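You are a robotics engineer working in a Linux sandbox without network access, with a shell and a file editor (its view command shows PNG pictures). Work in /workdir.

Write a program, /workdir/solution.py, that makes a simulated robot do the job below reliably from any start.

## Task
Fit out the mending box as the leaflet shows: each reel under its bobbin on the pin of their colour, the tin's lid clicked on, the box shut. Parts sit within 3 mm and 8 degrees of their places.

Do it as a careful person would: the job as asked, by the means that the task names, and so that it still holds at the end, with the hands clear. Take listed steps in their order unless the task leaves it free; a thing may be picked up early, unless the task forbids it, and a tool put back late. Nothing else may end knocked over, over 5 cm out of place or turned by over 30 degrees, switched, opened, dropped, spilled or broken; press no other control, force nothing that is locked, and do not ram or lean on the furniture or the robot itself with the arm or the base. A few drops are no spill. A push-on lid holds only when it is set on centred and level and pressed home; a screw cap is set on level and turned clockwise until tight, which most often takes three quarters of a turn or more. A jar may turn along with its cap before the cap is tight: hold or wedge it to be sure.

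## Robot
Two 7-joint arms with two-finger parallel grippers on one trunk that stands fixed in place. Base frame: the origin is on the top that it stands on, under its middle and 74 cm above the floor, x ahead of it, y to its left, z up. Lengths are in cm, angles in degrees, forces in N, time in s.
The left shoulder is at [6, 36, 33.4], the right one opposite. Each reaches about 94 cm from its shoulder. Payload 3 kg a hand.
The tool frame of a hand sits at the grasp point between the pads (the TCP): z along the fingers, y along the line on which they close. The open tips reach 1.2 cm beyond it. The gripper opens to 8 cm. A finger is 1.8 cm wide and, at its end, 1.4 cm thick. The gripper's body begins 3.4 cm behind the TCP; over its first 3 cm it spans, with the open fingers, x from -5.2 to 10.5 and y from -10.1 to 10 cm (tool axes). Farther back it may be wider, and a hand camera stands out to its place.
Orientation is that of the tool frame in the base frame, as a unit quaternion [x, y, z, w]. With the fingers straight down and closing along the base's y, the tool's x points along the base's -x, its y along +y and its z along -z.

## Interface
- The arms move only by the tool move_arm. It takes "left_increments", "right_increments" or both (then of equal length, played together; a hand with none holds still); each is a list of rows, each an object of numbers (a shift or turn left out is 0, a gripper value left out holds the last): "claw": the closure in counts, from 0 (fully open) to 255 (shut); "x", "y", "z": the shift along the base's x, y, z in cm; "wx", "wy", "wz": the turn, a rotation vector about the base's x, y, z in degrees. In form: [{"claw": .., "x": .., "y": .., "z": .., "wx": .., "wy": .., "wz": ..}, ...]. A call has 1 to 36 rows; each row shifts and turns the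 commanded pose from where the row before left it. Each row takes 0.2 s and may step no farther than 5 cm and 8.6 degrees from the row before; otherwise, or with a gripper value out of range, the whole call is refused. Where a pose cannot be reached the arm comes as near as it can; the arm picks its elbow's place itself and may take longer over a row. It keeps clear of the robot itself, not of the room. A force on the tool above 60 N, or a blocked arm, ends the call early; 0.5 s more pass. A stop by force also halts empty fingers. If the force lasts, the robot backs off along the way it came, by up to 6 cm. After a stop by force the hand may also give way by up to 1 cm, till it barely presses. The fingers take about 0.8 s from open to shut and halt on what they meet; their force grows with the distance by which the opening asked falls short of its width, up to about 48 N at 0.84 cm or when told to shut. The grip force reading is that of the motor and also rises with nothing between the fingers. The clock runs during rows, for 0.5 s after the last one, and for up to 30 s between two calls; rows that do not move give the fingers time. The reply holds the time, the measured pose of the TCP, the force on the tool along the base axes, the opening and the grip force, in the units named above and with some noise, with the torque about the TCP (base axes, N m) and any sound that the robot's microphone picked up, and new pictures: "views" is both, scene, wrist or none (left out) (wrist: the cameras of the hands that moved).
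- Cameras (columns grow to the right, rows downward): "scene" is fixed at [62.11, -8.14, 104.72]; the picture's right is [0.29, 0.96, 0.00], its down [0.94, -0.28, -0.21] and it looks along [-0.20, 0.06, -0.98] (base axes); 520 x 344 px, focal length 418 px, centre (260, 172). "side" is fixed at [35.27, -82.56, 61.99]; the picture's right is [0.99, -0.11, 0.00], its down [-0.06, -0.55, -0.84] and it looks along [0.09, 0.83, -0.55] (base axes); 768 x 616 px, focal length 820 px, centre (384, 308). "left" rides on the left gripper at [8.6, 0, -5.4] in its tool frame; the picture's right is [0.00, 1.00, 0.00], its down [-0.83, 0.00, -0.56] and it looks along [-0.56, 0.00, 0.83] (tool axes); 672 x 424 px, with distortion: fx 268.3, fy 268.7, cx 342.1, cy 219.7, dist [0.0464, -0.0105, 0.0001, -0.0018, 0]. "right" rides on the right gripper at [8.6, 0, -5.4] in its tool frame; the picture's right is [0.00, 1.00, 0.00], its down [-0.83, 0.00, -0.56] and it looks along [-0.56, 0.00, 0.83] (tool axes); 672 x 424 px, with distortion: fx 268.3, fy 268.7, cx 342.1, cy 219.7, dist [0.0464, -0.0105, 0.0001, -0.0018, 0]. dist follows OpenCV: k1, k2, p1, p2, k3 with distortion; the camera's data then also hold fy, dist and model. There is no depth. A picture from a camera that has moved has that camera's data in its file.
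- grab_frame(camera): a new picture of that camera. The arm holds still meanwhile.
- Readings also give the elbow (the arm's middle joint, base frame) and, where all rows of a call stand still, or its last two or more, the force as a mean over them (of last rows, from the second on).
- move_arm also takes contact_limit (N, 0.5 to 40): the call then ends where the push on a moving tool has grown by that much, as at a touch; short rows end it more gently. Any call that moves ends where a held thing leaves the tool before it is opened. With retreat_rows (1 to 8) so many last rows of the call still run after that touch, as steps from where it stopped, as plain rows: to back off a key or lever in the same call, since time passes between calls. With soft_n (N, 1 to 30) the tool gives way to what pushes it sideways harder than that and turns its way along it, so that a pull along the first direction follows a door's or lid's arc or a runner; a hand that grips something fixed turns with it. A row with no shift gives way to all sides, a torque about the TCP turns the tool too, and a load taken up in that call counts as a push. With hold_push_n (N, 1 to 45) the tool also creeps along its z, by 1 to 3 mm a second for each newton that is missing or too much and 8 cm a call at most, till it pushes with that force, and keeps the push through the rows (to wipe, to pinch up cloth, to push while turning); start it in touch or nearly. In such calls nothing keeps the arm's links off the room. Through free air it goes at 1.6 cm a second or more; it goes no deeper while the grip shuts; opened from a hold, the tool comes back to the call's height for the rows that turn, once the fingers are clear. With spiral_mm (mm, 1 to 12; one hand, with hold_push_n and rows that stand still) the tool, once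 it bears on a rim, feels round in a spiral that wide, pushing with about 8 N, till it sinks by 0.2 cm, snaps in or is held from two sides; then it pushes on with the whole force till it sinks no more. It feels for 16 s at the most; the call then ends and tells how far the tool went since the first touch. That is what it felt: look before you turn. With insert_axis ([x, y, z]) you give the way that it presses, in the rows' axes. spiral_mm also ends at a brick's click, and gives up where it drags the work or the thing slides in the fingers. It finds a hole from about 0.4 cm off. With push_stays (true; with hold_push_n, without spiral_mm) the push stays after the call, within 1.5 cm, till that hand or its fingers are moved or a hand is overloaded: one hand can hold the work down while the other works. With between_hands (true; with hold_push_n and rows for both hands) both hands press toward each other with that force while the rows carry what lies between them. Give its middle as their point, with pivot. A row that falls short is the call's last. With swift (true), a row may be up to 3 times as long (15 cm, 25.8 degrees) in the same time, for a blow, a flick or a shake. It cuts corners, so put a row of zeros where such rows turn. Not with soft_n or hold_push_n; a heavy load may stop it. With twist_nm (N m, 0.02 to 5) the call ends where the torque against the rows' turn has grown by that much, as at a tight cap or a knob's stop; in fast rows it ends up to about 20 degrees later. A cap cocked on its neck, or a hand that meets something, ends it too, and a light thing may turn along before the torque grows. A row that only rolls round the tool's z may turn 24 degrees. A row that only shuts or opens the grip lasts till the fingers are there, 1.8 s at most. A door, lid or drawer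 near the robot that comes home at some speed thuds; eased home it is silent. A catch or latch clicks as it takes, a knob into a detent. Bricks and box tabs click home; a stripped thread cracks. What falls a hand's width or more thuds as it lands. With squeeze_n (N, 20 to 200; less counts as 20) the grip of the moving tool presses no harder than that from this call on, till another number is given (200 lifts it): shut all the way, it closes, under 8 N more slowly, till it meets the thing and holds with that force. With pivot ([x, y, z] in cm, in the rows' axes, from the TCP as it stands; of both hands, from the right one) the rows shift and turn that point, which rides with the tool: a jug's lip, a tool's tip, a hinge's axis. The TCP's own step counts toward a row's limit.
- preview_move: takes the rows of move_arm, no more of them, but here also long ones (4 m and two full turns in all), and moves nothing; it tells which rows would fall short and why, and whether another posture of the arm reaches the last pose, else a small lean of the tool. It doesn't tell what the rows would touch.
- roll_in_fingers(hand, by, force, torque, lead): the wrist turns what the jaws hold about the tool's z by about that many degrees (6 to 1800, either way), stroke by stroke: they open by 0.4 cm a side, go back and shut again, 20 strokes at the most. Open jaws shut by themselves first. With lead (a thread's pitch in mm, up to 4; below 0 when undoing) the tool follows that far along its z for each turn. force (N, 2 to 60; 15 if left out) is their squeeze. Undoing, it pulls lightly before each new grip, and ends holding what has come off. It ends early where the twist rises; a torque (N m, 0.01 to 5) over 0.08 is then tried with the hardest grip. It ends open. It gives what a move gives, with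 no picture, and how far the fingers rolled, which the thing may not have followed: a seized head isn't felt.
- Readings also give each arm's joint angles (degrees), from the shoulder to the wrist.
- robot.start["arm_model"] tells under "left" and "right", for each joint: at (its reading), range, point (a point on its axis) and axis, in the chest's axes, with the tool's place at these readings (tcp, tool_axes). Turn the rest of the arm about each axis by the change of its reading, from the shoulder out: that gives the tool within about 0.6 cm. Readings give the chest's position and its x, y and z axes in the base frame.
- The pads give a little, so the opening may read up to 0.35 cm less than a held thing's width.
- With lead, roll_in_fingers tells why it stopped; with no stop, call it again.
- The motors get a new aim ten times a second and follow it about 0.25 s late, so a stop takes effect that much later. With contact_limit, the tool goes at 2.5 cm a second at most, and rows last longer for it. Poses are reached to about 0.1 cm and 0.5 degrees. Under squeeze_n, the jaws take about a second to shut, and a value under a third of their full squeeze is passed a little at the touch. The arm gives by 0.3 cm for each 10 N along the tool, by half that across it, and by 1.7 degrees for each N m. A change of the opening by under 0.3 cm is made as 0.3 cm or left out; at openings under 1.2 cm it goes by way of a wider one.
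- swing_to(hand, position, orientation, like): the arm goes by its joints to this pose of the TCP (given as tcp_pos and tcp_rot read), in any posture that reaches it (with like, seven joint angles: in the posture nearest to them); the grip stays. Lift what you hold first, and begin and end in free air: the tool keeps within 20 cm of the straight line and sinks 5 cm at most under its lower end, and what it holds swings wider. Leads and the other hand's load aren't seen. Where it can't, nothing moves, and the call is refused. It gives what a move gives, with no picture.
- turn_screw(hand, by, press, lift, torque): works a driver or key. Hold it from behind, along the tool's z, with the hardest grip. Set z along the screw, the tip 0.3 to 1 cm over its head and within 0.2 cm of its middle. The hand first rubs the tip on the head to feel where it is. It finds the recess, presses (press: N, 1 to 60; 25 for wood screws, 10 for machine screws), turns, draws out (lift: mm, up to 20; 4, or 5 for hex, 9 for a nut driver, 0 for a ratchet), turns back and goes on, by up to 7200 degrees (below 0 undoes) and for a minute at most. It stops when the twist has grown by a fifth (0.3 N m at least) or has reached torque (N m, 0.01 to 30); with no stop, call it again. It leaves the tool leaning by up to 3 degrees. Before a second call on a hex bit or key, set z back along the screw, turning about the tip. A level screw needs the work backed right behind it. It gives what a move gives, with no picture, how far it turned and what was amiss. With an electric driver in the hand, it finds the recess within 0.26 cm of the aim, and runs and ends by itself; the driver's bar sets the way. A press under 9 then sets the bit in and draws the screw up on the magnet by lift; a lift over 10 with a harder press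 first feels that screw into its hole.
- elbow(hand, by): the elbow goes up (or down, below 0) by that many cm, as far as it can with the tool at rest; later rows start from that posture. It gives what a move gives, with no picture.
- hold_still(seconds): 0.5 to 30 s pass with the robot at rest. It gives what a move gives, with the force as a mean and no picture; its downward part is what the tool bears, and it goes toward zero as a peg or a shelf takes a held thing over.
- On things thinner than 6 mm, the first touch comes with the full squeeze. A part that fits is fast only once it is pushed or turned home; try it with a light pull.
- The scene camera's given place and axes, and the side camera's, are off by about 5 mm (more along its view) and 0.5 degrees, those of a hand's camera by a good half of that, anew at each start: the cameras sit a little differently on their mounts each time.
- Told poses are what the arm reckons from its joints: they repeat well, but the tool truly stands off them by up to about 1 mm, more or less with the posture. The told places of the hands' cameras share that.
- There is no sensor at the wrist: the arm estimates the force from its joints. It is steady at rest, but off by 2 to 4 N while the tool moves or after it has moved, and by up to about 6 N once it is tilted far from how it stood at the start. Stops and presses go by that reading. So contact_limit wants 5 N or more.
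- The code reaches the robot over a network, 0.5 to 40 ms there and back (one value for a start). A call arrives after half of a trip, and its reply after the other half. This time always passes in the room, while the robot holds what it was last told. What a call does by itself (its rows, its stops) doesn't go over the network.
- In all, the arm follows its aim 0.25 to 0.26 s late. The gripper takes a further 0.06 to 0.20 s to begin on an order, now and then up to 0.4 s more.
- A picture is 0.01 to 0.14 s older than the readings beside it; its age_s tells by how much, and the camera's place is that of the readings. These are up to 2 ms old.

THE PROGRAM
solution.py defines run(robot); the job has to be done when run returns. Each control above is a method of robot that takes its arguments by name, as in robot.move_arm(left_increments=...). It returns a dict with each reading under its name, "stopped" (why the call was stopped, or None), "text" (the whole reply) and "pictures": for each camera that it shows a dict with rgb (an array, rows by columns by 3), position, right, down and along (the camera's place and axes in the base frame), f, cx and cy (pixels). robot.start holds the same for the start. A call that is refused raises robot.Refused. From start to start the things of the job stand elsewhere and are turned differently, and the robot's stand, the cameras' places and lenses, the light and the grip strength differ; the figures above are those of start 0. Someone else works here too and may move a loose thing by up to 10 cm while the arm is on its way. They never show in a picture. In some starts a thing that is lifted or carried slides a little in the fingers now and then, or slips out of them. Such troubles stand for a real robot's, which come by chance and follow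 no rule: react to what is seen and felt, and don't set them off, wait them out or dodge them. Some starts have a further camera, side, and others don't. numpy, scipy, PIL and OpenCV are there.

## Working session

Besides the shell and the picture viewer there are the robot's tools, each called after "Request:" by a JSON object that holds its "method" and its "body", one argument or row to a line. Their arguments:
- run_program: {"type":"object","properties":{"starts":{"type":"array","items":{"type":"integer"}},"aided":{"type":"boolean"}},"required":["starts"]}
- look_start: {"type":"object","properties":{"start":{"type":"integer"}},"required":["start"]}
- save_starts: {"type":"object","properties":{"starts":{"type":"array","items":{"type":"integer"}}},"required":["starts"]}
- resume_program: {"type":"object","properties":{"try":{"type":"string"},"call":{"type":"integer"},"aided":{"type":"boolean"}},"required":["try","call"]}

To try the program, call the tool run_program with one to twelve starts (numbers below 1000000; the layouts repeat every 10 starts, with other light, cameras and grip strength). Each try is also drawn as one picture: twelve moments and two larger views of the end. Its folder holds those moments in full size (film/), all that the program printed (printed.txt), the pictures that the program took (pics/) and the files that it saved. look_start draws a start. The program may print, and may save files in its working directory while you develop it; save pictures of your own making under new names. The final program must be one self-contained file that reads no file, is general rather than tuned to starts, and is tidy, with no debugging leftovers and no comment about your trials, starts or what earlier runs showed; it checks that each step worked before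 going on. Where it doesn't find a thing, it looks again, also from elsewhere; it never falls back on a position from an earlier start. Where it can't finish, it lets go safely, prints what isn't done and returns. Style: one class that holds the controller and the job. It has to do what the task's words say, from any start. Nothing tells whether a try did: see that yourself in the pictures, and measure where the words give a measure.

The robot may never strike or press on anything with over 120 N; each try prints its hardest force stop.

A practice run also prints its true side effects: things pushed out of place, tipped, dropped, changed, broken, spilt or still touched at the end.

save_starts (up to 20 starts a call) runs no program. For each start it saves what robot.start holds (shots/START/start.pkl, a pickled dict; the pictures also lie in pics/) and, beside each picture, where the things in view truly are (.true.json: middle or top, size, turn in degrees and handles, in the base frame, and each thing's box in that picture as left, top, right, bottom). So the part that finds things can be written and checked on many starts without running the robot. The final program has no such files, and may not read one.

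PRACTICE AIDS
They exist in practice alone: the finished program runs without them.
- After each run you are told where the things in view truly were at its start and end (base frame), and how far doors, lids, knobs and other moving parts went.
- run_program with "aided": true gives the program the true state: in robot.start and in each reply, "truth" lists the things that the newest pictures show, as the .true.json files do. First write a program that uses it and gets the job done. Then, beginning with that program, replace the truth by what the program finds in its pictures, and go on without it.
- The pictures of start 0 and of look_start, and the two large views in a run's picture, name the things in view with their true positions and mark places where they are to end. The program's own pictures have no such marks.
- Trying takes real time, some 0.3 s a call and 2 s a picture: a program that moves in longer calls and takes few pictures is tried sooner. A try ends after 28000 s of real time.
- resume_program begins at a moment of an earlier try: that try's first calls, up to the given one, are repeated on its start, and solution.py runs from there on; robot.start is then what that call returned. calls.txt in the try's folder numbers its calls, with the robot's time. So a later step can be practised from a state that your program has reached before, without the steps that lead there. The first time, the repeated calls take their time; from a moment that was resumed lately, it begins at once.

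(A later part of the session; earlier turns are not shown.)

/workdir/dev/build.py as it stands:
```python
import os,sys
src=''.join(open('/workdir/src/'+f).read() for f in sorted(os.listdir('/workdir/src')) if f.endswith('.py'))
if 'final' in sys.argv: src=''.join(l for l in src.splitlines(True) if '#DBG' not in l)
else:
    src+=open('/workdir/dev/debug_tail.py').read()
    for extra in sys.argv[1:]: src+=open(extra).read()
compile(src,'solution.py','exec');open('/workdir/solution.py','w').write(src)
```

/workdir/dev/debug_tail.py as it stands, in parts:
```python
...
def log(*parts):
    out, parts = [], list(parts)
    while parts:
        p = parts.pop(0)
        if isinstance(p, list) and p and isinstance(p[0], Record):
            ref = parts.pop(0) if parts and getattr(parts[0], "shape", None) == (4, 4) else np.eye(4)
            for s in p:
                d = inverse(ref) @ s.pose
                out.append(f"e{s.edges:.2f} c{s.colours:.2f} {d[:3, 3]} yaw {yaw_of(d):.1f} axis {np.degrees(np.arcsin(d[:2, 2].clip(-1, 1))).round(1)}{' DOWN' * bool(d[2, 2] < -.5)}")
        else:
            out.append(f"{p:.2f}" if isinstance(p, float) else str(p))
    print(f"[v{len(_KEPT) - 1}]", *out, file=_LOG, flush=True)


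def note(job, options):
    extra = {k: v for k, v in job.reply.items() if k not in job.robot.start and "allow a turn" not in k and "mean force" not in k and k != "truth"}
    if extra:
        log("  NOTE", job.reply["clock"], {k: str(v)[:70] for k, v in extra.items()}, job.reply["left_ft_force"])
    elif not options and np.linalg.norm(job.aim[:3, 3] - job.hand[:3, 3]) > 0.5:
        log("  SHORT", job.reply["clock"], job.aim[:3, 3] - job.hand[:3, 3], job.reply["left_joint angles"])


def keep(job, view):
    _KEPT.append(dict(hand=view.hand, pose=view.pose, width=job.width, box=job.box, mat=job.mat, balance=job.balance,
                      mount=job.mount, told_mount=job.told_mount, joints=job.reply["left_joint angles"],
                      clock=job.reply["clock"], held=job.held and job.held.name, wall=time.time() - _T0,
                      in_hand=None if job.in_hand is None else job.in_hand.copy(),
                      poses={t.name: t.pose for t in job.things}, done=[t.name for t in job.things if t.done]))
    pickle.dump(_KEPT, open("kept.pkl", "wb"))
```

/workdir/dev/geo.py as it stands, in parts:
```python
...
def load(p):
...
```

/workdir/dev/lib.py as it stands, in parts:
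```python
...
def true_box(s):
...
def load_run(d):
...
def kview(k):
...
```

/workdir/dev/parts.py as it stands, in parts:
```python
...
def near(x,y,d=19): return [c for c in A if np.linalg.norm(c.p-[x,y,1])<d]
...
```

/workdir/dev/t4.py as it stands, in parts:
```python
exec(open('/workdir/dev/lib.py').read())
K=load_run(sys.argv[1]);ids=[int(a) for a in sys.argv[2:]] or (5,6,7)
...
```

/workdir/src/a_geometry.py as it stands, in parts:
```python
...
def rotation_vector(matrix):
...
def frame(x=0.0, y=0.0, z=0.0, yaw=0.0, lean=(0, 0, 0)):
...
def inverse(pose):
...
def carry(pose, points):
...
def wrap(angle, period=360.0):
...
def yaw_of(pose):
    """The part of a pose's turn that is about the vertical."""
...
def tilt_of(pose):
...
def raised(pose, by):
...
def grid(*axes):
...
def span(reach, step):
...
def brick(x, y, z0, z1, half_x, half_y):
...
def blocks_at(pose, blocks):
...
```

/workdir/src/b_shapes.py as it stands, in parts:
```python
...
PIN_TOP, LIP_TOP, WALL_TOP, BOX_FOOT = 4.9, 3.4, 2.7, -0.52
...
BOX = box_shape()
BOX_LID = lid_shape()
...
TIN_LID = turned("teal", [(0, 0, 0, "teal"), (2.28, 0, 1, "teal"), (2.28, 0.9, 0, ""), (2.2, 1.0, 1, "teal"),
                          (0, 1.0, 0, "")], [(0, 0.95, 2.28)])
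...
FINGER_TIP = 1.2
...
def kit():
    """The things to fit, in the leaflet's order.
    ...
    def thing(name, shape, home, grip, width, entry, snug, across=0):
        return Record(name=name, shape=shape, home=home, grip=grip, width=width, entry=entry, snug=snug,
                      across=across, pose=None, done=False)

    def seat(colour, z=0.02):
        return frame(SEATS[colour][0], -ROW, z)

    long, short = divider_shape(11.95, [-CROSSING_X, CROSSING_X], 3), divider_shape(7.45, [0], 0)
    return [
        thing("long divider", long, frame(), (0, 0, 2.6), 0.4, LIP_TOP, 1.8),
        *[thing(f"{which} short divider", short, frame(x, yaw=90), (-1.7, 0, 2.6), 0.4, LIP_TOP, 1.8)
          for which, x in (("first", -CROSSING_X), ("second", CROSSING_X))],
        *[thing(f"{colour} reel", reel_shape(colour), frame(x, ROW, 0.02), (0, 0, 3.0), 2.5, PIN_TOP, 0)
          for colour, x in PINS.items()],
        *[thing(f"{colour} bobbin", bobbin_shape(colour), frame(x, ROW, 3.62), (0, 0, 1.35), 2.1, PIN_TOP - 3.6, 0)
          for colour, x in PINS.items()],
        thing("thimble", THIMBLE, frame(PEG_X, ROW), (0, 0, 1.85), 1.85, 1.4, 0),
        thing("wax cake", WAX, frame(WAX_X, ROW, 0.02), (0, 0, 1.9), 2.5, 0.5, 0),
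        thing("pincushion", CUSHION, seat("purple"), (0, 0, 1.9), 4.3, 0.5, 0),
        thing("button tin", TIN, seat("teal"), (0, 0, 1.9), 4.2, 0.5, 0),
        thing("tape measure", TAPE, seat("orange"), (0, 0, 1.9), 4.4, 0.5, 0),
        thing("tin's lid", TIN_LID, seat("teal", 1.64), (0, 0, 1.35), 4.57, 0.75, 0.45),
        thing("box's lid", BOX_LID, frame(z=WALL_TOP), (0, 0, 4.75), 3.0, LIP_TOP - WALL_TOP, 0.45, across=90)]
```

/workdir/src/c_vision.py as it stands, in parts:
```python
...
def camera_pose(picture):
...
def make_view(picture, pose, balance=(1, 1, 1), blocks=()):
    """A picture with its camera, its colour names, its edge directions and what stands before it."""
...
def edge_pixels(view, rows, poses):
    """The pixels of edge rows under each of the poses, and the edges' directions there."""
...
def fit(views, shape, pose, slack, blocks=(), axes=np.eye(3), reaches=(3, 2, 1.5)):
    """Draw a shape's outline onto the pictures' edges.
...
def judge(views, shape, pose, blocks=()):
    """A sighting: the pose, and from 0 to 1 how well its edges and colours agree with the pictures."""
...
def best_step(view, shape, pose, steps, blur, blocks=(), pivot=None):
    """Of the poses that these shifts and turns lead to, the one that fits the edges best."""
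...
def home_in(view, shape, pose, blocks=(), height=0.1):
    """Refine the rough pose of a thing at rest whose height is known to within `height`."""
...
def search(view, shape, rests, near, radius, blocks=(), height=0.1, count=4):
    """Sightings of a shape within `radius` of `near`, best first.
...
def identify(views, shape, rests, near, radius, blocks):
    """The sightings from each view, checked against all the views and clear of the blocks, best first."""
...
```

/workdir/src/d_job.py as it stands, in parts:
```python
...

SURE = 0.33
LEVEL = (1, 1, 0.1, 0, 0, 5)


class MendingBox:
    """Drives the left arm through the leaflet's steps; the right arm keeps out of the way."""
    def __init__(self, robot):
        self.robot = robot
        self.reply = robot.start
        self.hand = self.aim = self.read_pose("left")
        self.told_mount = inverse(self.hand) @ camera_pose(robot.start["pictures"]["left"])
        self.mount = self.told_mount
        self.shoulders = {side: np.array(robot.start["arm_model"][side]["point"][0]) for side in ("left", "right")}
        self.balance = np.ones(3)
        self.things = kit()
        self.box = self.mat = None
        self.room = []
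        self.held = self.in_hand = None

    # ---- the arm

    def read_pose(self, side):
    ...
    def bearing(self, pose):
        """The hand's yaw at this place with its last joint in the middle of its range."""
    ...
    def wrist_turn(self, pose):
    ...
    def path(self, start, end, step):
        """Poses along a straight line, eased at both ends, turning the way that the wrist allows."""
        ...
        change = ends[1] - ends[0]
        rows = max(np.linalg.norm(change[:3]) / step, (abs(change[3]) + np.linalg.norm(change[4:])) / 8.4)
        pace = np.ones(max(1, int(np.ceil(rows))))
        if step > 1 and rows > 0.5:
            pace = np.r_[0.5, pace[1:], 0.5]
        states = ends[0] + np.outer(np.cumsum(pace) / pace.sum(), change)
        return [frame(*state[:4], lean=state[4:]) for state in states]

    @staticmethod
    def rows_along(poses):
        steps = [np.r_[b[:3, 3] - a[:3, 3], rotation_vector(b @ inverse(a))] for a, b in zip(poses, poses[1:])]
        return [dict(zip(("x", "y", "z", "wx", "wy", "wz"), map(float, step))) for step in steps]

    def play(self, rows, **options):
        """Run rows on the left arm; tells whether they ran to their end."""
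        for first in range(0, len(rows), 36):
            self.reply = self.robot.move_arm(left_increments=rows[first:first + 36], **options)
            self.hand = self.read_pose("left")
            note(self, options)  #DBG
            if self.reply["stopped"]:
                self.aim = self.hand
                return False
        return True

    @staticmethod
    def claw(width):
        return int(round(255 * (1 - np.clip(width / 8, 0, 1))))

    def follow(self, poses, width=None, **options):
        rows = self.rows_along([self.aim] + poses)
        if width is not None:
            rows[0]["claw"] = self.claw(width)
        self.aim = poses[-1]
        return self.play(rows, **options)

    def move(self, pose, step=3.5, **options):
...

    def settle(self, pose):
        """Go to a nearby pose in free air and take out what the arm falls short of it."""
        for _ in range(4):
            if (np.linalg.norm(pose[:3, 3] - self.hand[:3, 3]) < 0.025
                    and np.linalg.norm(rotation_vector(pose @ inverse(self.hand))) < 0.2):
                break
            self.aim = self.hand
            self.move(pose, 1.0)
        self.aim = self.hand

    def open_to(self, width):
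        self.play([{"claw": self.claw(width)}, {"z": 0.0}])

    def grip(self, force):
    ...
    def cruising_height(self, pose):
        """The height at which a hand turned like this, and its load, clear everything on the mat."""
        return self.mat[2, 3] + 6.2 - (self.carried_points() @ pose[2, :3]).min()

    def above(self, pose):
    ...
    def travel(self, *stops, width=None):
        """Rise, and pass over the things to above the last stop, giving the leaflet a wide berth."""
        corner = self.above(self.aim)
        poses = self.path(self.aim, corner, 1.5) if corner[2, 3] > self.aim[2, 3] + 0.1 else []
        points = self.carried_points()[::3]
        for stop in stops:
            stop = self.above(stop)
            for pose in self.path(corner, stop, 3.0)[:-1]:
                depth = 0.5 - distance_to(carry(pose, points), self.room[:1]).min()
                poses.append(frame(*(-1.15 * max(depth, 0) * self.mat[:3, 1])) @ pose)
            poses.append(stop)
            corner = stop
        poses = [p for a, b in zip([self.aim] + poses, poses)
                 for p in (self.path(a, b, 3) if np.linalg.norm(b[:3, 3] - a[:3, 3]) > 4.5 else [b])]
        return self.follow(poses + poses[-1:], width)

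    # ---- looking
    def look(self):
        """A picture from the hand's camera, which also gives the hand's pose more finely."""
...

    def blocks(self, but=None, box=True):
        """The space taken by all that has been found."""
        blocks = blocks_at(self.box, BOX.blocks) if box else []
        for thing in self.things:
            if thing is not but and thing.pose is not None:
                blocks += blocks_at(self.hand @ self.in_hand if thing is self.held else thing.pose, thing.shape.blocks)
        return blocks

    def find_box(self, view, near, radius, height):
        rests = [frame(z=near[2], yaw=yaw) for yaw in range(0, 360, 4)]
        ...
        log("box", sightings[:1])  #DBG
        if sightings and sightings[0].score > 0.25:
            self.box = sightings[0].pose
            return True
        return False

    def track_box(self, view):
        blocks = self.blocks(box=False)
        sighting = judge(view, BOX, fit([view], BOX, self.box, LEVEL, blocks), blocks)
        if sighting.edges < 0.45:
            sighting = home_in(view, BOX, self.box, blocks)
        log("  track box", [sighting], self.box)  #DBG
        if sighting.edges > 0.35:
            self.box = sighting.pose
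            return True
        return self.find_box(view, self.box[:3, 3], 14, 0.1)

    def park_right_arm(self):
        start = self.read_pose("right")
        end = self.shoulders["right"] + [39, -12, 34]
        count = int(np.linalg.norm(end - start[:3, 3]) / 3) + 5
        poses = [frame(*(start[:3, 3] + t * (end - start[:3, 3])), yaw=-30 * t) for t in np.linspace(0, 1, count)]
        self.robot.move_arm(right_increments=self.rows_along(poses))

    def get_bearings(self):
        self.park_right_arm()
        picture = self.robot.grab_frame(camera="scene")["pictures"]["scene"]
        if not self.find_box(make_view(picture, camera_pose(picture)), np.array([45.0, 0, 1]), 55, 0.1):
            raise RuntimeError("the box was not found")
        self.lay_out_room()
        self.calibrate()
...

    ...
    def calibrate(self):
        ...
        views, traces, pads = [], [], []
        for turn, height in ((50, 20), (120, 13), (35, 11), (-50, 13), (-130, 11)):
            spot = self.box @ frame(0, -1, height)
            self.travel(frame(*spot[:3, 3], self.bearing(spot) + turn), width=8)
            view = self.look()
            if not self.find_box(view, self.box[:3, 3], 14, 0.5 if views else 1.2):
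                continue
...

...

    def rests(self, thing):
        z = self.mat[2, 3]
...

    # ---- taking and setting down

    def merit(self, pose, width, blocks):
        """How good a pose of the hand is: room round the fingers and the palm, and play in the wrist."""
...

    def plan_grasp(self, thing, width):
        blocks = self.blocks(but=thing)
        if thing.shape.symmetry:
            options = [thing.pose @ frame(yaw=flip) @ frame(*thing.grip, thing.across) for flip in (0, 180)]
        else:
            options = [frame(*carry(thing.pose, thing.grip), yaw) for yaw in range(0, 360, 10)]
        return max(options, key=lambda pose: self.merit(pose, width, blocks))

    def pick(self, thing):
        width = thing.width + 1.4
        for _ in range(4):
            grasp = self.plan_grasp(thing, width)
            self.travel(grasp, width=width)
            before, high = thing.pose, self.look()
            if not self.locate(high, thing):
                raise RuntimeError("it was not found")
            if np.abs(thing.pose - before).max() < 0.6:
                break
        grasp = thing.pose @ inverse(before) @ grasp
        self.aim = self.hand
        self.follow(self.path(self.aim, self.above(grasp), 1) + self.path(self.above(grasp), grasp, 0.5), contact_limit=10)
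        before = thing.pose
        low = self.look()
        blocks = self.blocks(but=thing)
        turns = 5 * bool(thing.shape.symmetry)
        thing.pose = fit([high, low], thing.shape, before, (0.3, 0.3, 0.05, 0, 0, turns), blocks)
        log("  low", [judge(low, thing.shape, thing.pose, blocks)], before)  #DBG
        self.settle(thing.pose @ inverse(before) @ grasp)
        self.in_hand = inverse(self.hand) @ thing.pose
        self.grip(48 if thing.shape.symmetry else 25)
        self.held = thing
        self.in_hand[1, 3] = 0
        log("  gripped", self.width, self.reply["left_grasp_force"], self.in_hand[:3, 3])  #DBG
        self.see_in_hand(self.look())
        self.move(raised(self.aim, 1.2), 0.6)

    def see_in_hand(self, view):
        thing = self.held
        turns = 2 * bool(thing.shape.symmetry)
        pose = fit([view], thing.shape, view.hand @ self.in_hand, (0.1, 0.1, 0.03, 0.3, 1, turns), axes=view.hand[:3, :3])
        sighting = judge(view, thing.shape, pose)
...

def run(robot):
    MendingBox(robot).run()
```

View /tmp/a.png

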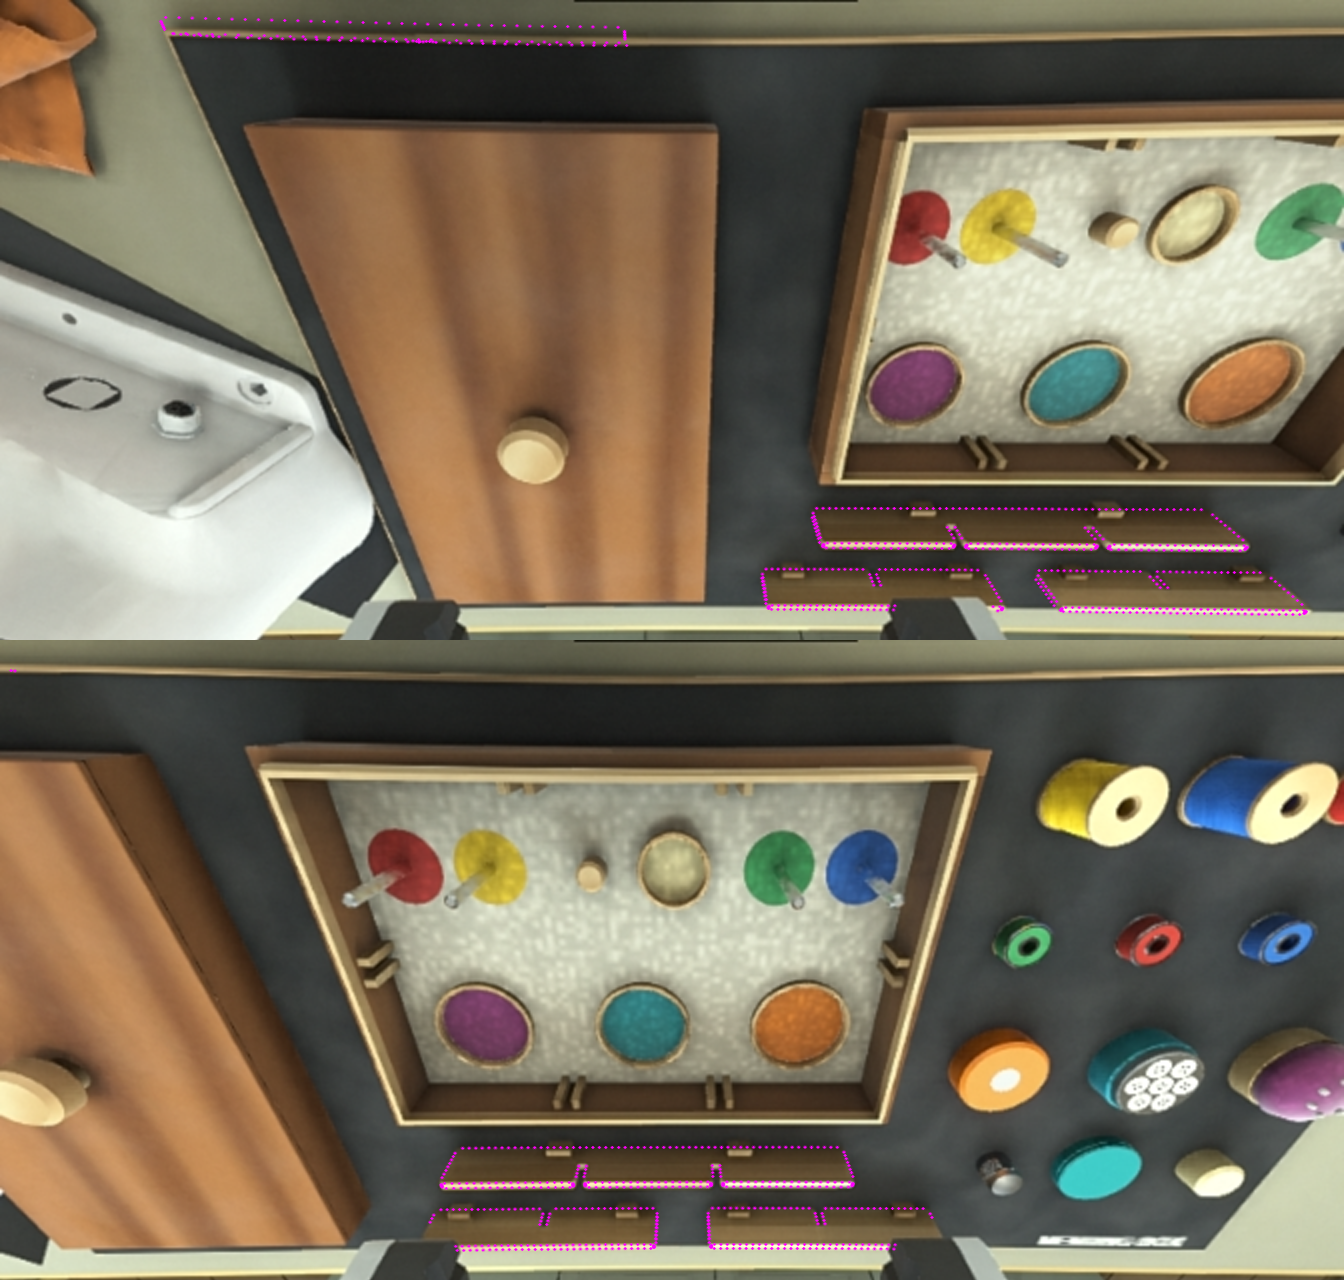

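```bash
cd /workdir && python3 - <<'EOF'
p='src/d_job.py';s=open(p).read()
def sub(a,b,new):
    global s
    i=s.index(a);j=s.index(b,i+1);s=s[:i]+new+s[j:]
s=s.replace('''        self.held = self.in_hand = None
''','''        self.held = self.in_hand = None
        self.clicked = False
''',1)
sub('    def play(','    @staticmethod\n    def claw','''    def play(self, rows, **options):
        """Run rows on the left arm; tells whether they ran to their end without a touch."""
        for first in range(0, len(rows), 36):
            self.reply = self.robot.move_arm(left_increments=rows[first:first + 36], **options)
            self.hand = self.read_pose("left")
            self.clicked |= any(sound in str(self.reply.get("heard")) for sound in ("snap", "click"))
            note(self, options)  #DBG
            stopped = self.reply["stopped"] or ""
            if stopped:
                self.aim = self.hand
            if self.held and ("left the tool" in stopped or self.width < 0.4 * self.held.width):
                self.held.pose = frame(*self.hand[:2, 3], self.mat[2, 3])
                self.held.lost, self.held = True, None
                raise RuntimeError("it slipped out of the fingers")
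            if stopped and "contact_limit" not in options:
                raise RuntimeError(f"the arm was stopped: {stopped}")
            if stopped:
                return False
        return True

''')
sub('    def settle(','    def open_to','''    def settle(self, pose, within, size):
        """Take out what the arm falls short of a nearby pose in free air, for a thing of this half size."""
        for _ in range(3):
            turn = np.radians(np.linalg.norm(rotation_vector(pose @ inverse(self.hand))))
            log("    settle", (inverse(pose) @ self.hand)[:3, 3], rotation_vector(inverse(pose) @ self.hand))  #DBG
            if max(np.linalg.norm((pose - self.hand)[:3, 3] * [1, 1, 0.5]), turn * size) < within:
                break
            self.aim = self.hand
            self.move(pose, 1.0)
        self.aim = self.hand

''')
s=s.replace('''        return self.follow(poses + poses[-1:], width)
''','''        self.follow(poses + poses[-1:], width)
''')
s=s.replace('''        return self.mat[2, 3] + 6.2 - (self''','''        top = max(self.box[2, 3] + PIN_TOP, *[block.pose[2, 3] + abs(block.pose[2, :3]) @ block.half
                                               for block in self.blocks(but=self.held)])
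        return top + 0.8 - (self''')
sub('    def blocks(','    def find_box','''    def pose_of(self, thing):
        if thing is self.held:
            return self.hand @ self.in_hand
        return self.box @ thing.home if thing.done else thing.pose

    def blocks(self, but=None, box=True):
        """The space taken by all that has been found."""
        blocks = blocks_at(self.box, BOX.blocks) if box else []
        for thing in self.things:
            if thing is not but and not thing.lost:
                blocks += blocks_at(self.pose_of(thing), thing.shape.blocks)
        return blocks

''')
sub('    def track_box','    def park_right_arm','''    def track_box(self, view):
        """Bring the box's pose up to date; tells whether the view shows the box."""
        blocks = self.blocks(box=False)
        sighting = judge([view], BOX, fit([view], BOX, self.box, LEVEL, blocks), blocks)
        if sighting.edges < 0.45:
            sighting = max(sighting, home_in(view, BOX, self.box, blocks), key=lambda s: s.edges)
        log("  track box", sighting.seen, [sighting], self.box)  #DBG
        if sighting.edges > 0.35:
            self.box = sighting.pose
            return True
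        return self.find_box(view, self.box[:3, 3], 14, 0.1)

    def look_for_box(self):
        for turn in (-45, 45, -120):
            if self.track_box(self.look_down(self.box, 20, turn)):
                return
        raise RuntimeError("the box was not found")

    def look_down(self, place, height, turn):
        """A view from so high above a place on the mat, with the wrist turned so far from its middle."""
        self.travel(frame(*place[:2, 3], self.mat[2, 3] + height, self.bearing(place) + turn), width=8)
        return self.look()

''')
s=s.replace('''            spot = self.box @ frame(0, -1, height)
            self.travel(frame(*spot[:3, 3], self.bearing(spot) + turn), width=8)
            view = self.look()
''','''            view = self.look_down(self.box @ frame(0, -1), height, turn)
''').replace('((50, 20), (120, 13), (35, 11), (-50, 13), (-130, 11))','((50, 20.5), (120, 13.5), (35, 11.5), (-50, 13.5), (-130, 11.5))')
sub('    def rests(','    # ---- taking','''    def rests(self, thing, yaws=range(0, 180, 5)):
        """The ways in which a thing may stand on the mat."""
        return [frame(z=self.mat[2, 3], yaw=yaw_of(self.mat) + yaw) for yaw in (yaws if thing.shape.symmetry else [0])]

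    def spot(self, views, thing, near, radius, rests, enough=0.27):
        """Search the views for a thing; tells whether it was found."""
        blocks = self.blocks(but=thing) + blocks_at(self.box, [brick(0, 0, -2, 0, 12.8, 8.3)])
        sightings = identify(views, thing.shape, rests, near[:3, 3], radius, blocks)
        log("  spot " + thing.name, sightings[:1], self.mat if sightings else "", [round(float(s.score), 2) for s in sightings if np.abs(s.pose - sightings[0].pose).max() > 1.5][:2])  #DBG
        if sightings and sightings[0].score > enough:
            thing.pose, thing.lost = sightings[0].pose, False
            return True
        return False

    def survey(self):
        """Look along the whole mat for every thing that is missing, the large ones first."""
        views = []
        for x in (31, 14, -4, -20):
            self.travel(self.mat @ frame(x, -6, 16, 195), width=8)
            views.append(self.look())
        middle = self.mat @ frame(0, -6)
        for thing in sorted(self.things, key=lambda t: -t.shape.half.max()):
            if thing.lost and not self.spot(views, thing, middle, 48, self.rests(thing, (0, 90))):
                self.spot(views, thing, middle, 48, self.rests(thing))

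    def look_for(self, thing):
        """Search for a missing thing round its last place, then everywhere."""
        if thing.pose is not None:
            views = [self.look_down(thing.pose, 15, turn) for turn in (-60, 60)]
            self.spot(views, thing, thing.pose, 16, self.rests(thing))
        if thing.lost:
            self.survey()
        if thing.lost:
            raise RuntimeError("it was not found")

    def locate(self, view, thing):
        """Bring the pose of a thing that should be in view up to date."""
        sighting = home_in(view, thing.shape, thing.pose, self.blocks(but=thing))
        log("  locate", [sighting], thing.pose)  #DBG
        if sighting.score > SURE:
            thing.pose = sighting.pose
        elif not self.spot([view], thing, thing.pose, 12, self.rests(thing), 0.45):
            thing.lost = True
            raise RuntimeError("it is no longer where it was")

''')
sub('    def plan_grasp','def run(robot)','''    def plan_grasp(self, thing, width):
        blocks = self.blocks(but=thing)
        if thing.shape.symmetry:
            options = [thing.pose @ frame(yaw=flip) @ frame(*thing.grip, thing.across) for flip in (0, 180)]
        else:
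            options = [frame(*carry(thing.pose, thing.grip), yaw) for yaw in range(0, 360, 10)]
        return max(options, key=lambda pose: self.merit(pose, width, blocks))

    def pick(self, thing):
        width = thing.width + 1.4
        for _ in range(3):
            grasp, before = self.plan_grasp(thing, width), thing.pose
            self.travel(grasp, width=width)
            high = self.look()
            self.locate(high, thing)
            if np.abs(thing.pose - before).max() < 0.6:
                break
        else:
            thing.lost = True
            raise RuntimeError("its place is not clear")
        grasp, before = thing.pose @ inverse(before) @ grasp, thing.pose
        self.aim = self.hand
        if not self.lower(grasp):
            thing.lost = True
            raise RuntimeError("the fingers met something on their way down")
        low, blocks = self.look(), self.blocks(but=thing)
        slack = (0.3, 0.3, 0.05, 0, 0, 5 * bool(thing.shape.symmetry))
        sighting = judge([low], thing.shape, fit([high, low], thing.shape, before, slack, blocks), blocks)
        log("  low", [sighting], before)  #DBG
        if sighting.edges < 0.25:
            raise RuntimeError("it is not between the fingers")
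        thing.pose = sighting.pose
        self.settle(thing.pose @ inverse(before) @ grasp, 0.12, thing.shape.half.max())
        self.in_hand = inverse(self.hand) @ thing.pose
        self.in_hand[1, 3] = 0
        self.grip(48 if thing.shape.symmetry else 25)
        log("  gripped", self.width, self.reply["left_grasp_force"], self.in_hand[:3, 3])  #DBG
        if not 0.5 * thing.width < self.width < thing.width + 0.4:
            self.open_to(width)
            raise RuntimeError("the grip missed it")
        self.held = thing
        self.see_in_hand(self.look(), standing=True)
        self.move(raised(self.aim, 1.2), 0.6)

    def lower(self, pose):
        """Shift to over a pose and feel the way down to it; tells whether that way was free."""
        over = raised(pose, self.aim[2, 3] - pose[2, 3])
        return self.follow(self.path(self.aim, over, 1) + self.path(over, pose, 0.5), contact_limit=10)

    def see_in_hand(self, view, standing=False):
        """Bring the held thing's pose in the fingers up to date. While it still stands, its height is known."""
        shape, axes, blocks = self.held.shape, view.hand[:3, :3], self.blocks(but=self.held)
        pose, turns = view.hand @ self.in_hand, bool(shape.symmetry)
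        if standing:
            slides, slack = grid(span(0.3, 0.03), [0], [0], [0], [0], [0]), (0.1, 0.1, 0.02, 0.3, 0.3, 2 * turns)
        else:
            slides, slack = grid(span(0.8, 0.1), [0], span(0.8, 0.1), [0], span(12, 2), [0]), (0.2, 0.05, 0.2, 0.3, 3, turns)
        steps = np.hstack([slides[:, :3] @ axes.T, slides[:, 3:] @ axes.T])
        moved = best_step(view, shape, pose, steps, 0.8, blocks, view.hand[:3, 3])
        moved = judge([view], shape, fit([view], shape, moved, slack, blocks, axes), blocks)
        slack = (0.01, 0.01, 0.005, 0.03, 0.03 + 0.2 * turns, 0.2 * turns)
        steady = judge([view], shape, fit([view], shape, pose, slack, blocks, axes, (2, 1.5)), blocks)
        slid = standing or moved.edges > 1.25 * max(steady.edges, 0.2)
        log("  in hand", [steady], view.hand, "| SLID" if slid and not standing else "|", [moved], view.hand)  #DBG
        self.in_hand = inverse(view.hand) @ (moved if slid else steady).pose

    def goal(self, home, yaw):
        """The hand's pose, turned as near to this yaw as it may be, with which the held thing is at `home`."""
        spin = yaw - yaw_of(home @ inverse(self.in_hand))
        if self.held.shape.symmetry:
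            spin = 180 * round(spin / 180)
        return home @ frame(yaw=spin) @ inverse(self.in_hand)

    def bring(self, home, aside=(0, 0, 0)):
        """Carry the held thing to above `home`, with the hand turned to where it has most room; gives that yaw."""
        blocks, width = self.blocks(but=self.held), self.held.width + 0.4
        goal = max((self.goal(home, yaw) for yaw in range(0, 360, 5)), key=lambda g: self.merit(g, width, blocks))
        log("  place yaw", wrap(yaw_of(goal) - yaw_of(self.box)), self.wrist_turn(goal), self.merit(goal, width, blocks))  #DBG
        stops = [self.above(goal) @ frame(*aside)]
        if self.held.shape is BOX_LID:
            stops[:0] = [frame(*carry(self.mat, (0, -8, 0)), yaw_of(pose)) for pose in (self.aim, goal)]
        self.travel(*stops)
        return yaw_of(goal)

    def insert(self, thing):
        """Carry the held thing to its home in the box and seat it there."""
        aside = (1.0, 0, 3) if thing.shape is BOX_LID else (0, 0, 0)
        yaw = self.bring(self.box @ thing.home, aside)
        for offset in ((0, 0), (0, 0), (0.15, 0), (-0.15, 0)):
            view, before = self.look(), self.box
            self.see_in_hand(view)
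            if not self.track_box(view):
                raise RuntimeError("the box is no longer where it was")
            if np.abs((self.box - before) @ thing.home).max() > 0.8:
                yaw = self.bring(self.box @ thing.home, aside)
                continue
            goal = self.goal(self.box @ thing.home, yaw) @ frame(*offset)
            self.aim, self.clicked = self.hand, False
            if self.lower(raised(goal, thing.entry + 0.35)):
                self.see_in_hand(self.look())
                goal = self.goal(self.box @ thing.home, yaw) @ frame(*offset)
                self.settle(raised(goal, thing.entry + 0.3), 0.06, thing.shape.half.max())
                self.move(raised(goal, -0.3), 0.25, contact_limit=8)
                log("  inserted", (inverse(goal) @ self.hand)[:3, 3], self.reply["left_ft_force"], self.width)  #DBG
                if 0.1 < self.hand[2, 3] - goal[2, 3] < thing.snug and not self.clicked:
                    self.move(raised(goal, -1.0), 0.2, contact_limit=22)
                    log("  pushed", (inverse(goal) @ self.hand)[:3, 3], self.reply["left_ft_force"], self.width)  #DBG
                self.see_in_hand(self.look())
                proud = (inverse(self.box @ thing.home) @ self.pose_of(thing))[2, 3]
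                if proud < (thing.snug if thing.shape is TIN_LID else 0.22):
                    return
            self.move(self.above(self.aim), 1.0)
            self.move(self.above(goal) @ frame(*aside), 1.0)
        raise RuntimeError("it did not go into its place")

    def release(self):
        """Let go of the held thing where it stands, and rise clear of it."""
        thing = self.held
        thing.pose, self.held = self.pose_of(thing), None
        self.open_to(self.width + 0.5)
        self.move(self.above(self.aim), 1.0)

    def put_back(self):
        """Set the held thing down where it was taken from."""
        place = self.held.pose
        yaw = self.bring(place)
        self.see_in_hand(self.look())
        goal = self.goal(place, yaw)
        self.aim = self.hand
        if self.lower(raised(goal, 1.2)):
            self.settle(raised(goal, 1.2), 0.06, self.held.shape.half.max())
            self.move(raised(goal, -0.3), 0.25, contact_limit=8)
        self.release()

    def click_on(self, thing):
        """Press on the middle of a lid with the shut fingers, harder and harder, till it clicks."""
        top = frame(*carry(thing.pose, (0, 0, thing.shape.height + FINGER_TIP)), yaw_of(self.aim))
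        self.grip(25)
        self.lower(raised(top, 0.6))
        self.settle(raised(top, 0.6), 0.08, 1)
        for force in (15, 32, 50):
            if not self.clicked:
                self.move(raised(self.aim, -0.8 - force / 20), 0.2, contact_limit=min(force, 40))
                log("  press", (inverse(top) @ self.hand)[:3, 3], self.reply["left_ft_force"])  #DBG
        self.move(self.above(self.aim), 1.0)
        if not self.clicked:
            raise RuntimeError("it did not click")

    def is_home(self, views, thing):
        home, blocks = self.box @ thing.home, self.blocks(but=thing)
        slack = (0.3, 0.3, 0.1, 2, 2, 2 * bool(thing.shape.symmetry))
        sighting = judge(views, thing.shape, fit(views, thing.shape, home, slack, blocks), blocks)
        log("  result", sighting.seen, [sighting], home)  #DBG
        off = inverse(home) @ sighting.pose
        return sighting.edges > 0.2 and np.linalg.norm(off[:3, 3]) < 0.3 and tilt_of(off) < 8

    def fit_in(self, thing):
        """One go at a thing: fetch it, seat it, let go and check it."""
        if thing.lost:
            self.look_for(thing)
        self.pick(thing)
        self.insert(thing)
        self.release()
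        if thing.shape is TIN_LID and not self.clicked:
            self.click_on(thing)
        view = self.look()
        if thing.shape is not BOX_LID:
            self.track_box(view)
        thing.done = self.is_home([view], thing)
        if not thing.done:
            raise RuntimeError("it does not sit in its place")

    def recover(self):
        """After a mishap, empty the hand and make sure of the box."""
        if self.held:
            self.put_back()
        self.look_for_box()

    def work_on(self, thing):
        for attempt in range(ATTEMPTS):
            log("==", thing.name, self.reply["clock"])  #DBG
            try:
                if attempt:
                    self.recover()
                return self.fit_in(thing)
            except RuntimeError as trouble:
                print(f"{thing.name}: {trouble}")
                log("TROUBLE", trouble)  #DBG
        raise RuntimeError(f"the {thing.name} could not be fitted")

    def run(self):
        try:
            self.get_bearings()
            self.survey()
            for thing in self.things:
                self.work_on(thing)
        except RuntimeError as trouble:
            print(f"Stopped, as {trouble}. Not done: " + ", ".join(t.name for t in self.things if not t.done))
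        if self.held:
            self.put_back()
        self.travel(raised(self.above(self.aim), 10))


''')
s=s.replace('SURE = 0.33\n','SURE = 0.3\nATTEMPTS = 3\n')
open(p,'w').write(s)
p='src/b_shapes.py';s=open(p).read()
s=s.replace('pose=None, done=False','pose=None, lost=True, done=False');open(p,'w').write(s)
p='dev/debug_tail.py';s=open(p).read()
s=s.replace('str(v)[:70]','str(v)[:40]').replace('poses={t.name: t.pose for t in job.things},','poses={t.name: t.pose for t in job.things}, lost=[t.name for t in job.things if t.lost], aim=job.aim,');open(p,'w').write(s)
EOF
cat > dev/t5.py <<'EOF'
exec(open('/workdir/dev/lib.py').read())
K=load_run('data/r4')
def log(*parts):
    out, parts = [], list(parts)
    while parts:
        p = parts.pop(0)
        if isinstance(p, list) and p and isinstance(p[0], Record):
            ref = parts.pop(0) if parts and getattr(parts[0], "shape", None) == (4, 4) else np.eye(4)
            for s in p:
                d = inverse(ref) @ s.pose
                out.append(f"e{s.edges:.2f} c{s.colours:.2f} {d[:3, 3]} yaw {yaw_of(d):.1f} axis {np.degrees(np.arcsin(d[:2, 2].clip(-1, 1))).round(1)}")
        else: out.append(str(p))
    print(*out)
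def job_at(k):
    j=MendingBox.__new__(MendingBox);j.things=kit();j.box=k['box'];j.mat=k['mat'];j.hand=j.aim=k['hand'];j.in_hand=k['in_hand'];j.held=None
    for t in j.things:
        t.pose=k['poses'].get(t.name);t.lost=t.pose is None or t.name in k.get('lost',['pincushion','long divider']);t.done=t.name in k['done']
        if t.name==(k['held'] or '').replace('right','second'): j.held=t;t.lost=False
    return j
for i,st in ((28,1),(29,0),(31,0),(41,1),(42,0),(43,0),(59,1),(66,0),(67,0),(83,1),(84,0),(94,0),(116,0),(123,0),(131,1),(132,0)):
    j=job_at(K[i]);v=kview(K[i]);t0=time.time();print(i,j.held.name,end='');j.see_in_hand(v,st)
    if i in(42,123): print(time.time()-t0);j.track_box(v)
EOF
python3 dev/t5.py; python3 dev/t1.py 2>&1 | tail -22 | cut -c1-120
```

```text
28 second short divider  in hand e0.77 c1.00 [ 1.62  0.   -2.62] yaw -179.9 axis [ 0.2 -0. ] | e0.77 c1.00 [ 1.62  0.01 -2.62] yaw -179.9 axis [ 0.1 -0.1]
29 second short divider  in hand e0.70 c1.00 [ 1.61  0.01 -2.62] yaw 180.0 axis [ 0.2 -0.1] | e0.73 c1.00 [ 1.69  0.01 -2.69] yaw -180.0 axis [-0.1 -0.2]
31 second short divider  in hand e0.79 c1.00 [ 1.65  0.01 -2.61] yaw 180.0 axis [ 0.2 -0.2] | e0.82 c1.00 [ 1.83  0.   -2.62] yaw 180.0 axis [ 0.4 -0.2]
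41 yellow reel  in hand e0.36 c1.00 [-0.05  0.   -3.01] yaw -160.2 axis [0. 0.] | e0.58 c1.00 [ 0.13 -0.   -3.02] yaw -160.2 axis [0.1 0.1]
42 yellow reel  in hand e0.45 c0.98 [ 0.13 -0.   -3.02] yaw -160.2 axis [-0.7 -0. ] | e0.51 c0.98 [ 0.16 -0.   -3.06] yaw -160.2 axis [ 0.8 -0. ]
0.11053943634033203
  track box 603 e0.61 c0.78 [ 0.01 -0.03  0.01] yaw 0.0 axis [0. 0.]
43 yellow reel  in hand e0.26 c0.51 [ 0.14 -0.   -3.03] yaw -160.2 axis [-0.7 -0. ] | e0.29 c0.56 [ 0.38 -0.01 -3.11] yaw -160.2 axis [-2. -0.]
59 red bobbin  in hand e0.27 c0.94 [-0.06  0.   -1.47] yaw 70.4 axis [ 0.3 -0.2] | e0.69 c0.98 [ 0.12 -0.   -1.48] yaw 70.4 axis [ 0.3 -0.2]
66 yellow bobbin  in hand e0.56 c0.84 [-0.04 -0.01 -1.37] yaw 60.1 axis [0.  0.3] | e0.56 c0.84 [ 0.33 -0.02 -1.59] yaw 60.1 axis [-2.   0.3]
67 yellow bobbin  in hand e0.49 c0.95 [-0.05 -0.01 -1.37] yaw 60.1 axis [-0.   0.3] | e0.56 c0.96 [ 0.22 -0.01 -1.53] yaw 60.1 axis [-1.8  0.3]
83 thimble  in hand e0.37 c0.56 [-0.  -0.  -1.9] yaw 89.8 axis [ 0.  -0.2] | e0.42 c0.56 [ 0.01 -0.   -1.9 ] yaw 89.8 axis [ 0.  -0.1]
84 thimble  in hand e0.30 c0.26 [ 0.03  0.   -1.91] yaw 89.8 axis [-0.4 -0.1] | e0.29 c0.26 [-0.04  0.   -1.86] yaw 89.8 axis [-0.1 -0.1]
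94 wax cake  in hand e0.44 c0.67 [-0.01 -0.01 -1.95] yaw 69.8 axis [ 0.3 -0.1] | e0.46 c0.67 [-0.04 -0.01 -1.94] yaw 69.8 axis [ 0.7 -0.1]
116 tape measure  in hand e0.70 c1.00 [ 0.02 -0.02 -1.91] yaw 69.6 axis [-0.4  0.5] | e0.73 c1.00 [-0.   -0.02 -1.9 ] yaw 69.6 axis [-0.2  0.7]
123 tin's lid  in hand e0.39 c0.99 [-0.02 -0.   -1.36] yaw 69.8 axis [-0.7 -0.1] | SLID e0.57 c1.00 [ 0.05 -0.01 -1.37] yaw 69.8 axis [ 0.6 -0.1]
0.09702658653259277
  track box 498 e0.51 c0.70 [-0.01  0.03  0.01] yaw 0.0 axis [0. 0.]
131 box's lid  in hand e0.44 c0.99 [-0.   -0.01 -4.71] yaw -89.6 axis [-0.4  0.1] | e0.61 c0.99 [-0.01 -0.02 -4.74] yaw -89.6 axis [-0.6  0.2]
132 box's lid  in hand e0.65 c0.98 [-0.   -0.01 -4.75] yaw -89.6 axis [-0.6  0.2] | e0.64 c0.98 [-0.   -0.01 -4.75] yaw -89.6 axis [-0.6  0.1]
ex0/002 reelY 0.05 0.69 1.00 [17.96  6.47  0.  ] | 0.32 0.64 [17.95  5.5  -0.  ] | 0.06 0.56 [ 21.   -24.04  -0.  ] | 0.
ex0/002 bob 0.04 0.62 0.93 [23.64  0.5  -0.  ] | 0.62 0.93 [23.63  0.5  -0.  ] | 0.61 0.90 [23.71  0.54 -0.  ] | 0.25 0.
ex0/002 bobY 0.04 0.66 0.99 [35.05  0.49 -0.  ] | 0.66 0.99 [35.05  0.49 -0.  ] | 0.23 0.56 [18.11  6.37  0.  ] | 0.17 0
ex0/002 thimble 0.06 0.34 0.71 [ 21.36 -13.36   0.  ] | 0.09 1.00 [36.24 -3.85  0.  ] | 0.07 1.00 [36.52  2.25  0.  ] | 
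ex0/002 wax 0.31 0.70 1.00 [ 33.93 -14.03   0.  ] | 0.35 0.78 [17.97  7.35  0.  ] | 0.39 0.70 [24.16  7.4   0.  ] | 0.39
ex0/002 cush 0.04 0.60 0.83 [33.94 -6.52  0.01] | 0.60 0.81 [33.95 -6.52  0.01] | 0.62 0.78 [33.98 -6.52  0.01] | 0.49 0
ex0/002 tin 0.05 0.52 1.00 [26.42 -6.55  0.  ] | 0.51 1.00 [26.45 -6.52  0.  ] | 0.51 1.00 [26.45 -6.53  0.  ] | 0.47 1.
ex0/002 tape 0.07 0.69 1.00 [18.95 -6.5   0.  ] | 0.20 0.81 [16.33 25.22 -0.  ] | 0.12 0.55 [19.08 25.61  0.  ] | 0.10 0
ex0/002 tinlid 0.04 0.73 1.00 [ 27.43 -14.02   0.  ] | 0.73 1.00 [ 27.43 -14.02   0.  ] | 0.73 1.00 [ 27.43 -14.02   0. 
ex0/017 reel 0.0
ex0/017 reelY 0.05 0.30 0.37 [34.01  0.51 -0.  ] | 0.15 0.52 [ 11.24 -16.58  -0.  ] | 0.09 0.55 [ 13.97 -16.95  -0.  ] |
ex0/017 bob 0.03 0.81 0.98 [23.65  0.52 -0.01] | 0.19 0.33 [23.91  0.82 -0.  ] | 0.12 0.36 [23.13  0.17 -0.  ] |
ex0/017 bobY 0.04 0.72 0.96 [35.06  0.52  0.  ] | 0.21 0.53 [35.46  0.55  0.  ] | 0.21 0.51 [35.46  0.55  0.  ] | 0.24 0
ex0/017 thimble 0.08 0.53 1.00 [ 21.45 -13.95  -0.  ] | 0.35 1.00 [ 34.15 -13.66   0.  ] | 0.16 0.79 [19.14 -6.59 -0.  ]
ex0/017 wax 0.19 0.76 1.00 [ 33.94 -13.97   0.  ] | 0.03 0.88 [ 14.44 -36.88   0.  ] | 0.02 0.89 [ 15.06 -37.34   0.  ] 
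ex0/017 cush 0.05 0.57 0.84 [33.97 -6.5   0.01] | 0.41 0.76 [33.65 -6.16 -0.  ] | 0.40 0.77 [33.64 -6.3   0.  ] | 0.35 0
ex0/017 tin 0.06 0.56 1.00 [26.45 -6.47 -0.01] | 0.56 1.00 [26.45 -6.47 -0.01] | 0.36 0.86 [26.5  -6.29  0.  ] | 0.25 0.
ex0/017 tape 0.11 0.80 0.99 [18.95 -6.48  0.01] | 0.19 0.54 [  4.51 -20.45   0.  ] | 0.14 0.70 [ 9.38  0.83 -0.  ] | 0.0
ex0/017 tinlid 0.05 0.75 1.00 [ 27.44 -14.    -0.  ] | 0.75 1.00 [ 27.44 -14.    -0.  ] | 0.75 1.00 [ 27.44 -14.    -0. 
ex0/010 long 11.2 0.66 1.00 [ -0.03 -12.98   0.01] | 0.28 1.00 [-34.9  -28.78   0.  ] | 0.09 0.90 [ 34.48 -27.11   0.  ]
ex0/010 short 10.39 0.58 1.00 [ 11.14 -18.47   0.01] | 0.55 1.00 [ -7.24 -18.49   0.01] | 0.19 0.86 [ 8.2  -6.98  0.  ] 
ex0/015 lid 10.45 0.81 1.00 [-27.01  -4.97   0.04] | 0.19 0.89 [-33.12 -30.52   0.01] | 0.11 0.85 [-27.93  -5.21   0.  ]
```

```bash
cd /workdir && python3 - <<'EOF'
p='src/d_job.py';s=open(p).read()
s=s.replace('''        slid = standing or moved.edges > 1.25 * max(steady.edges, 0.2)
''','''        pixels = edge_pixels(view, shape.edges, np.array([moved.pose, steady.pose]))[0]
        shift = np.median(np.linalg.norm(pixels[0] - pixels[1], axis=1))
        slid = standing or (shift > 1.5 and moved.edges > 1.25 * max(steady.edges, 0.2))
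''')
open(p,'w').write(s)
EOF
cat > dev/t6.py <<'EOF'
exec(open('/workdir/dev/lib.py').read())
for s in range(20):
    p=pickle.load(open(f'shots/{s}/start.pkl','rb'))['pictures']['scene'];v=make_view(p,camera_pose(p));t0=time.time()
    S=search(v,BOX,[frame(z=1,yaw=y) for y in range(0,360,4)],np.array([45.,0,1]),55,(),.1,count=2)
    print(s,[round(float(x.score),2) for x in S],(inverse(true_box(s))@S[0].pose)[:2,3].round(1),end='; ')
EOF
python3 dev/t6.py; python3 dev/build.py
```

```text
0 [0.36, 0.36] [-0.8  0.7]; 1 [0.47, 0.47] [0.3 0.4]; 2 [0.54, 0.53] [-0.2 -0.9]; 3 [0.55, 0.54] [-0.6  0.6]; 4 [0.48, 0.47] [0.2 0.1]; 5 [0.43, 0.42] [ 0.5 -0.1]; 6 [0.52, 0.51] [0.9 0.1]; 7 [0.5, 0.5] [0.6 1.3]; 8 [0.37, 0.36] [0.9 0.1]; 9 [0.42, 0.41] [-1.2  0.2]; 10 [0.19, 0.19] [1.  0.6]; 11 [0.51, 0.5] [-0.2  0.8]; 12 [0.55, 0.54] [-1.1 -0.4]; 13 [0.5, 0.5] [-0.   0.4]; 14 [0.34, 0.34] [-0.2 -0.1]; 15 [0.51, 0.51] [-0.5  0.3]; 16 [0.46, 0.46] [ 0.1 -1.8]; 17 [0.45, 0.42] [0.1 0.2]; 18 [0.5, 0.49] [-0.1 -0.1]; 19 [0.43, 0.41] [-0.6 -0.3]; 
```

```bash
cd /workdir && python3 - <<'EOF'
p='src/d_job.py';s=open(p).read()
s=s.replace('def find_box(self, view, near, radius, height):','def find_box(self, view, near, radius, height, enough=0.25):').replace('sightings[0].score > 0.25:','sightings[0].score > enough:').replace('55, 0.1):','55, 0.1, 0.1):')
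open(p,'w').write(s)
EOF
python3 dev/build.py
```

```text
(no output)
```

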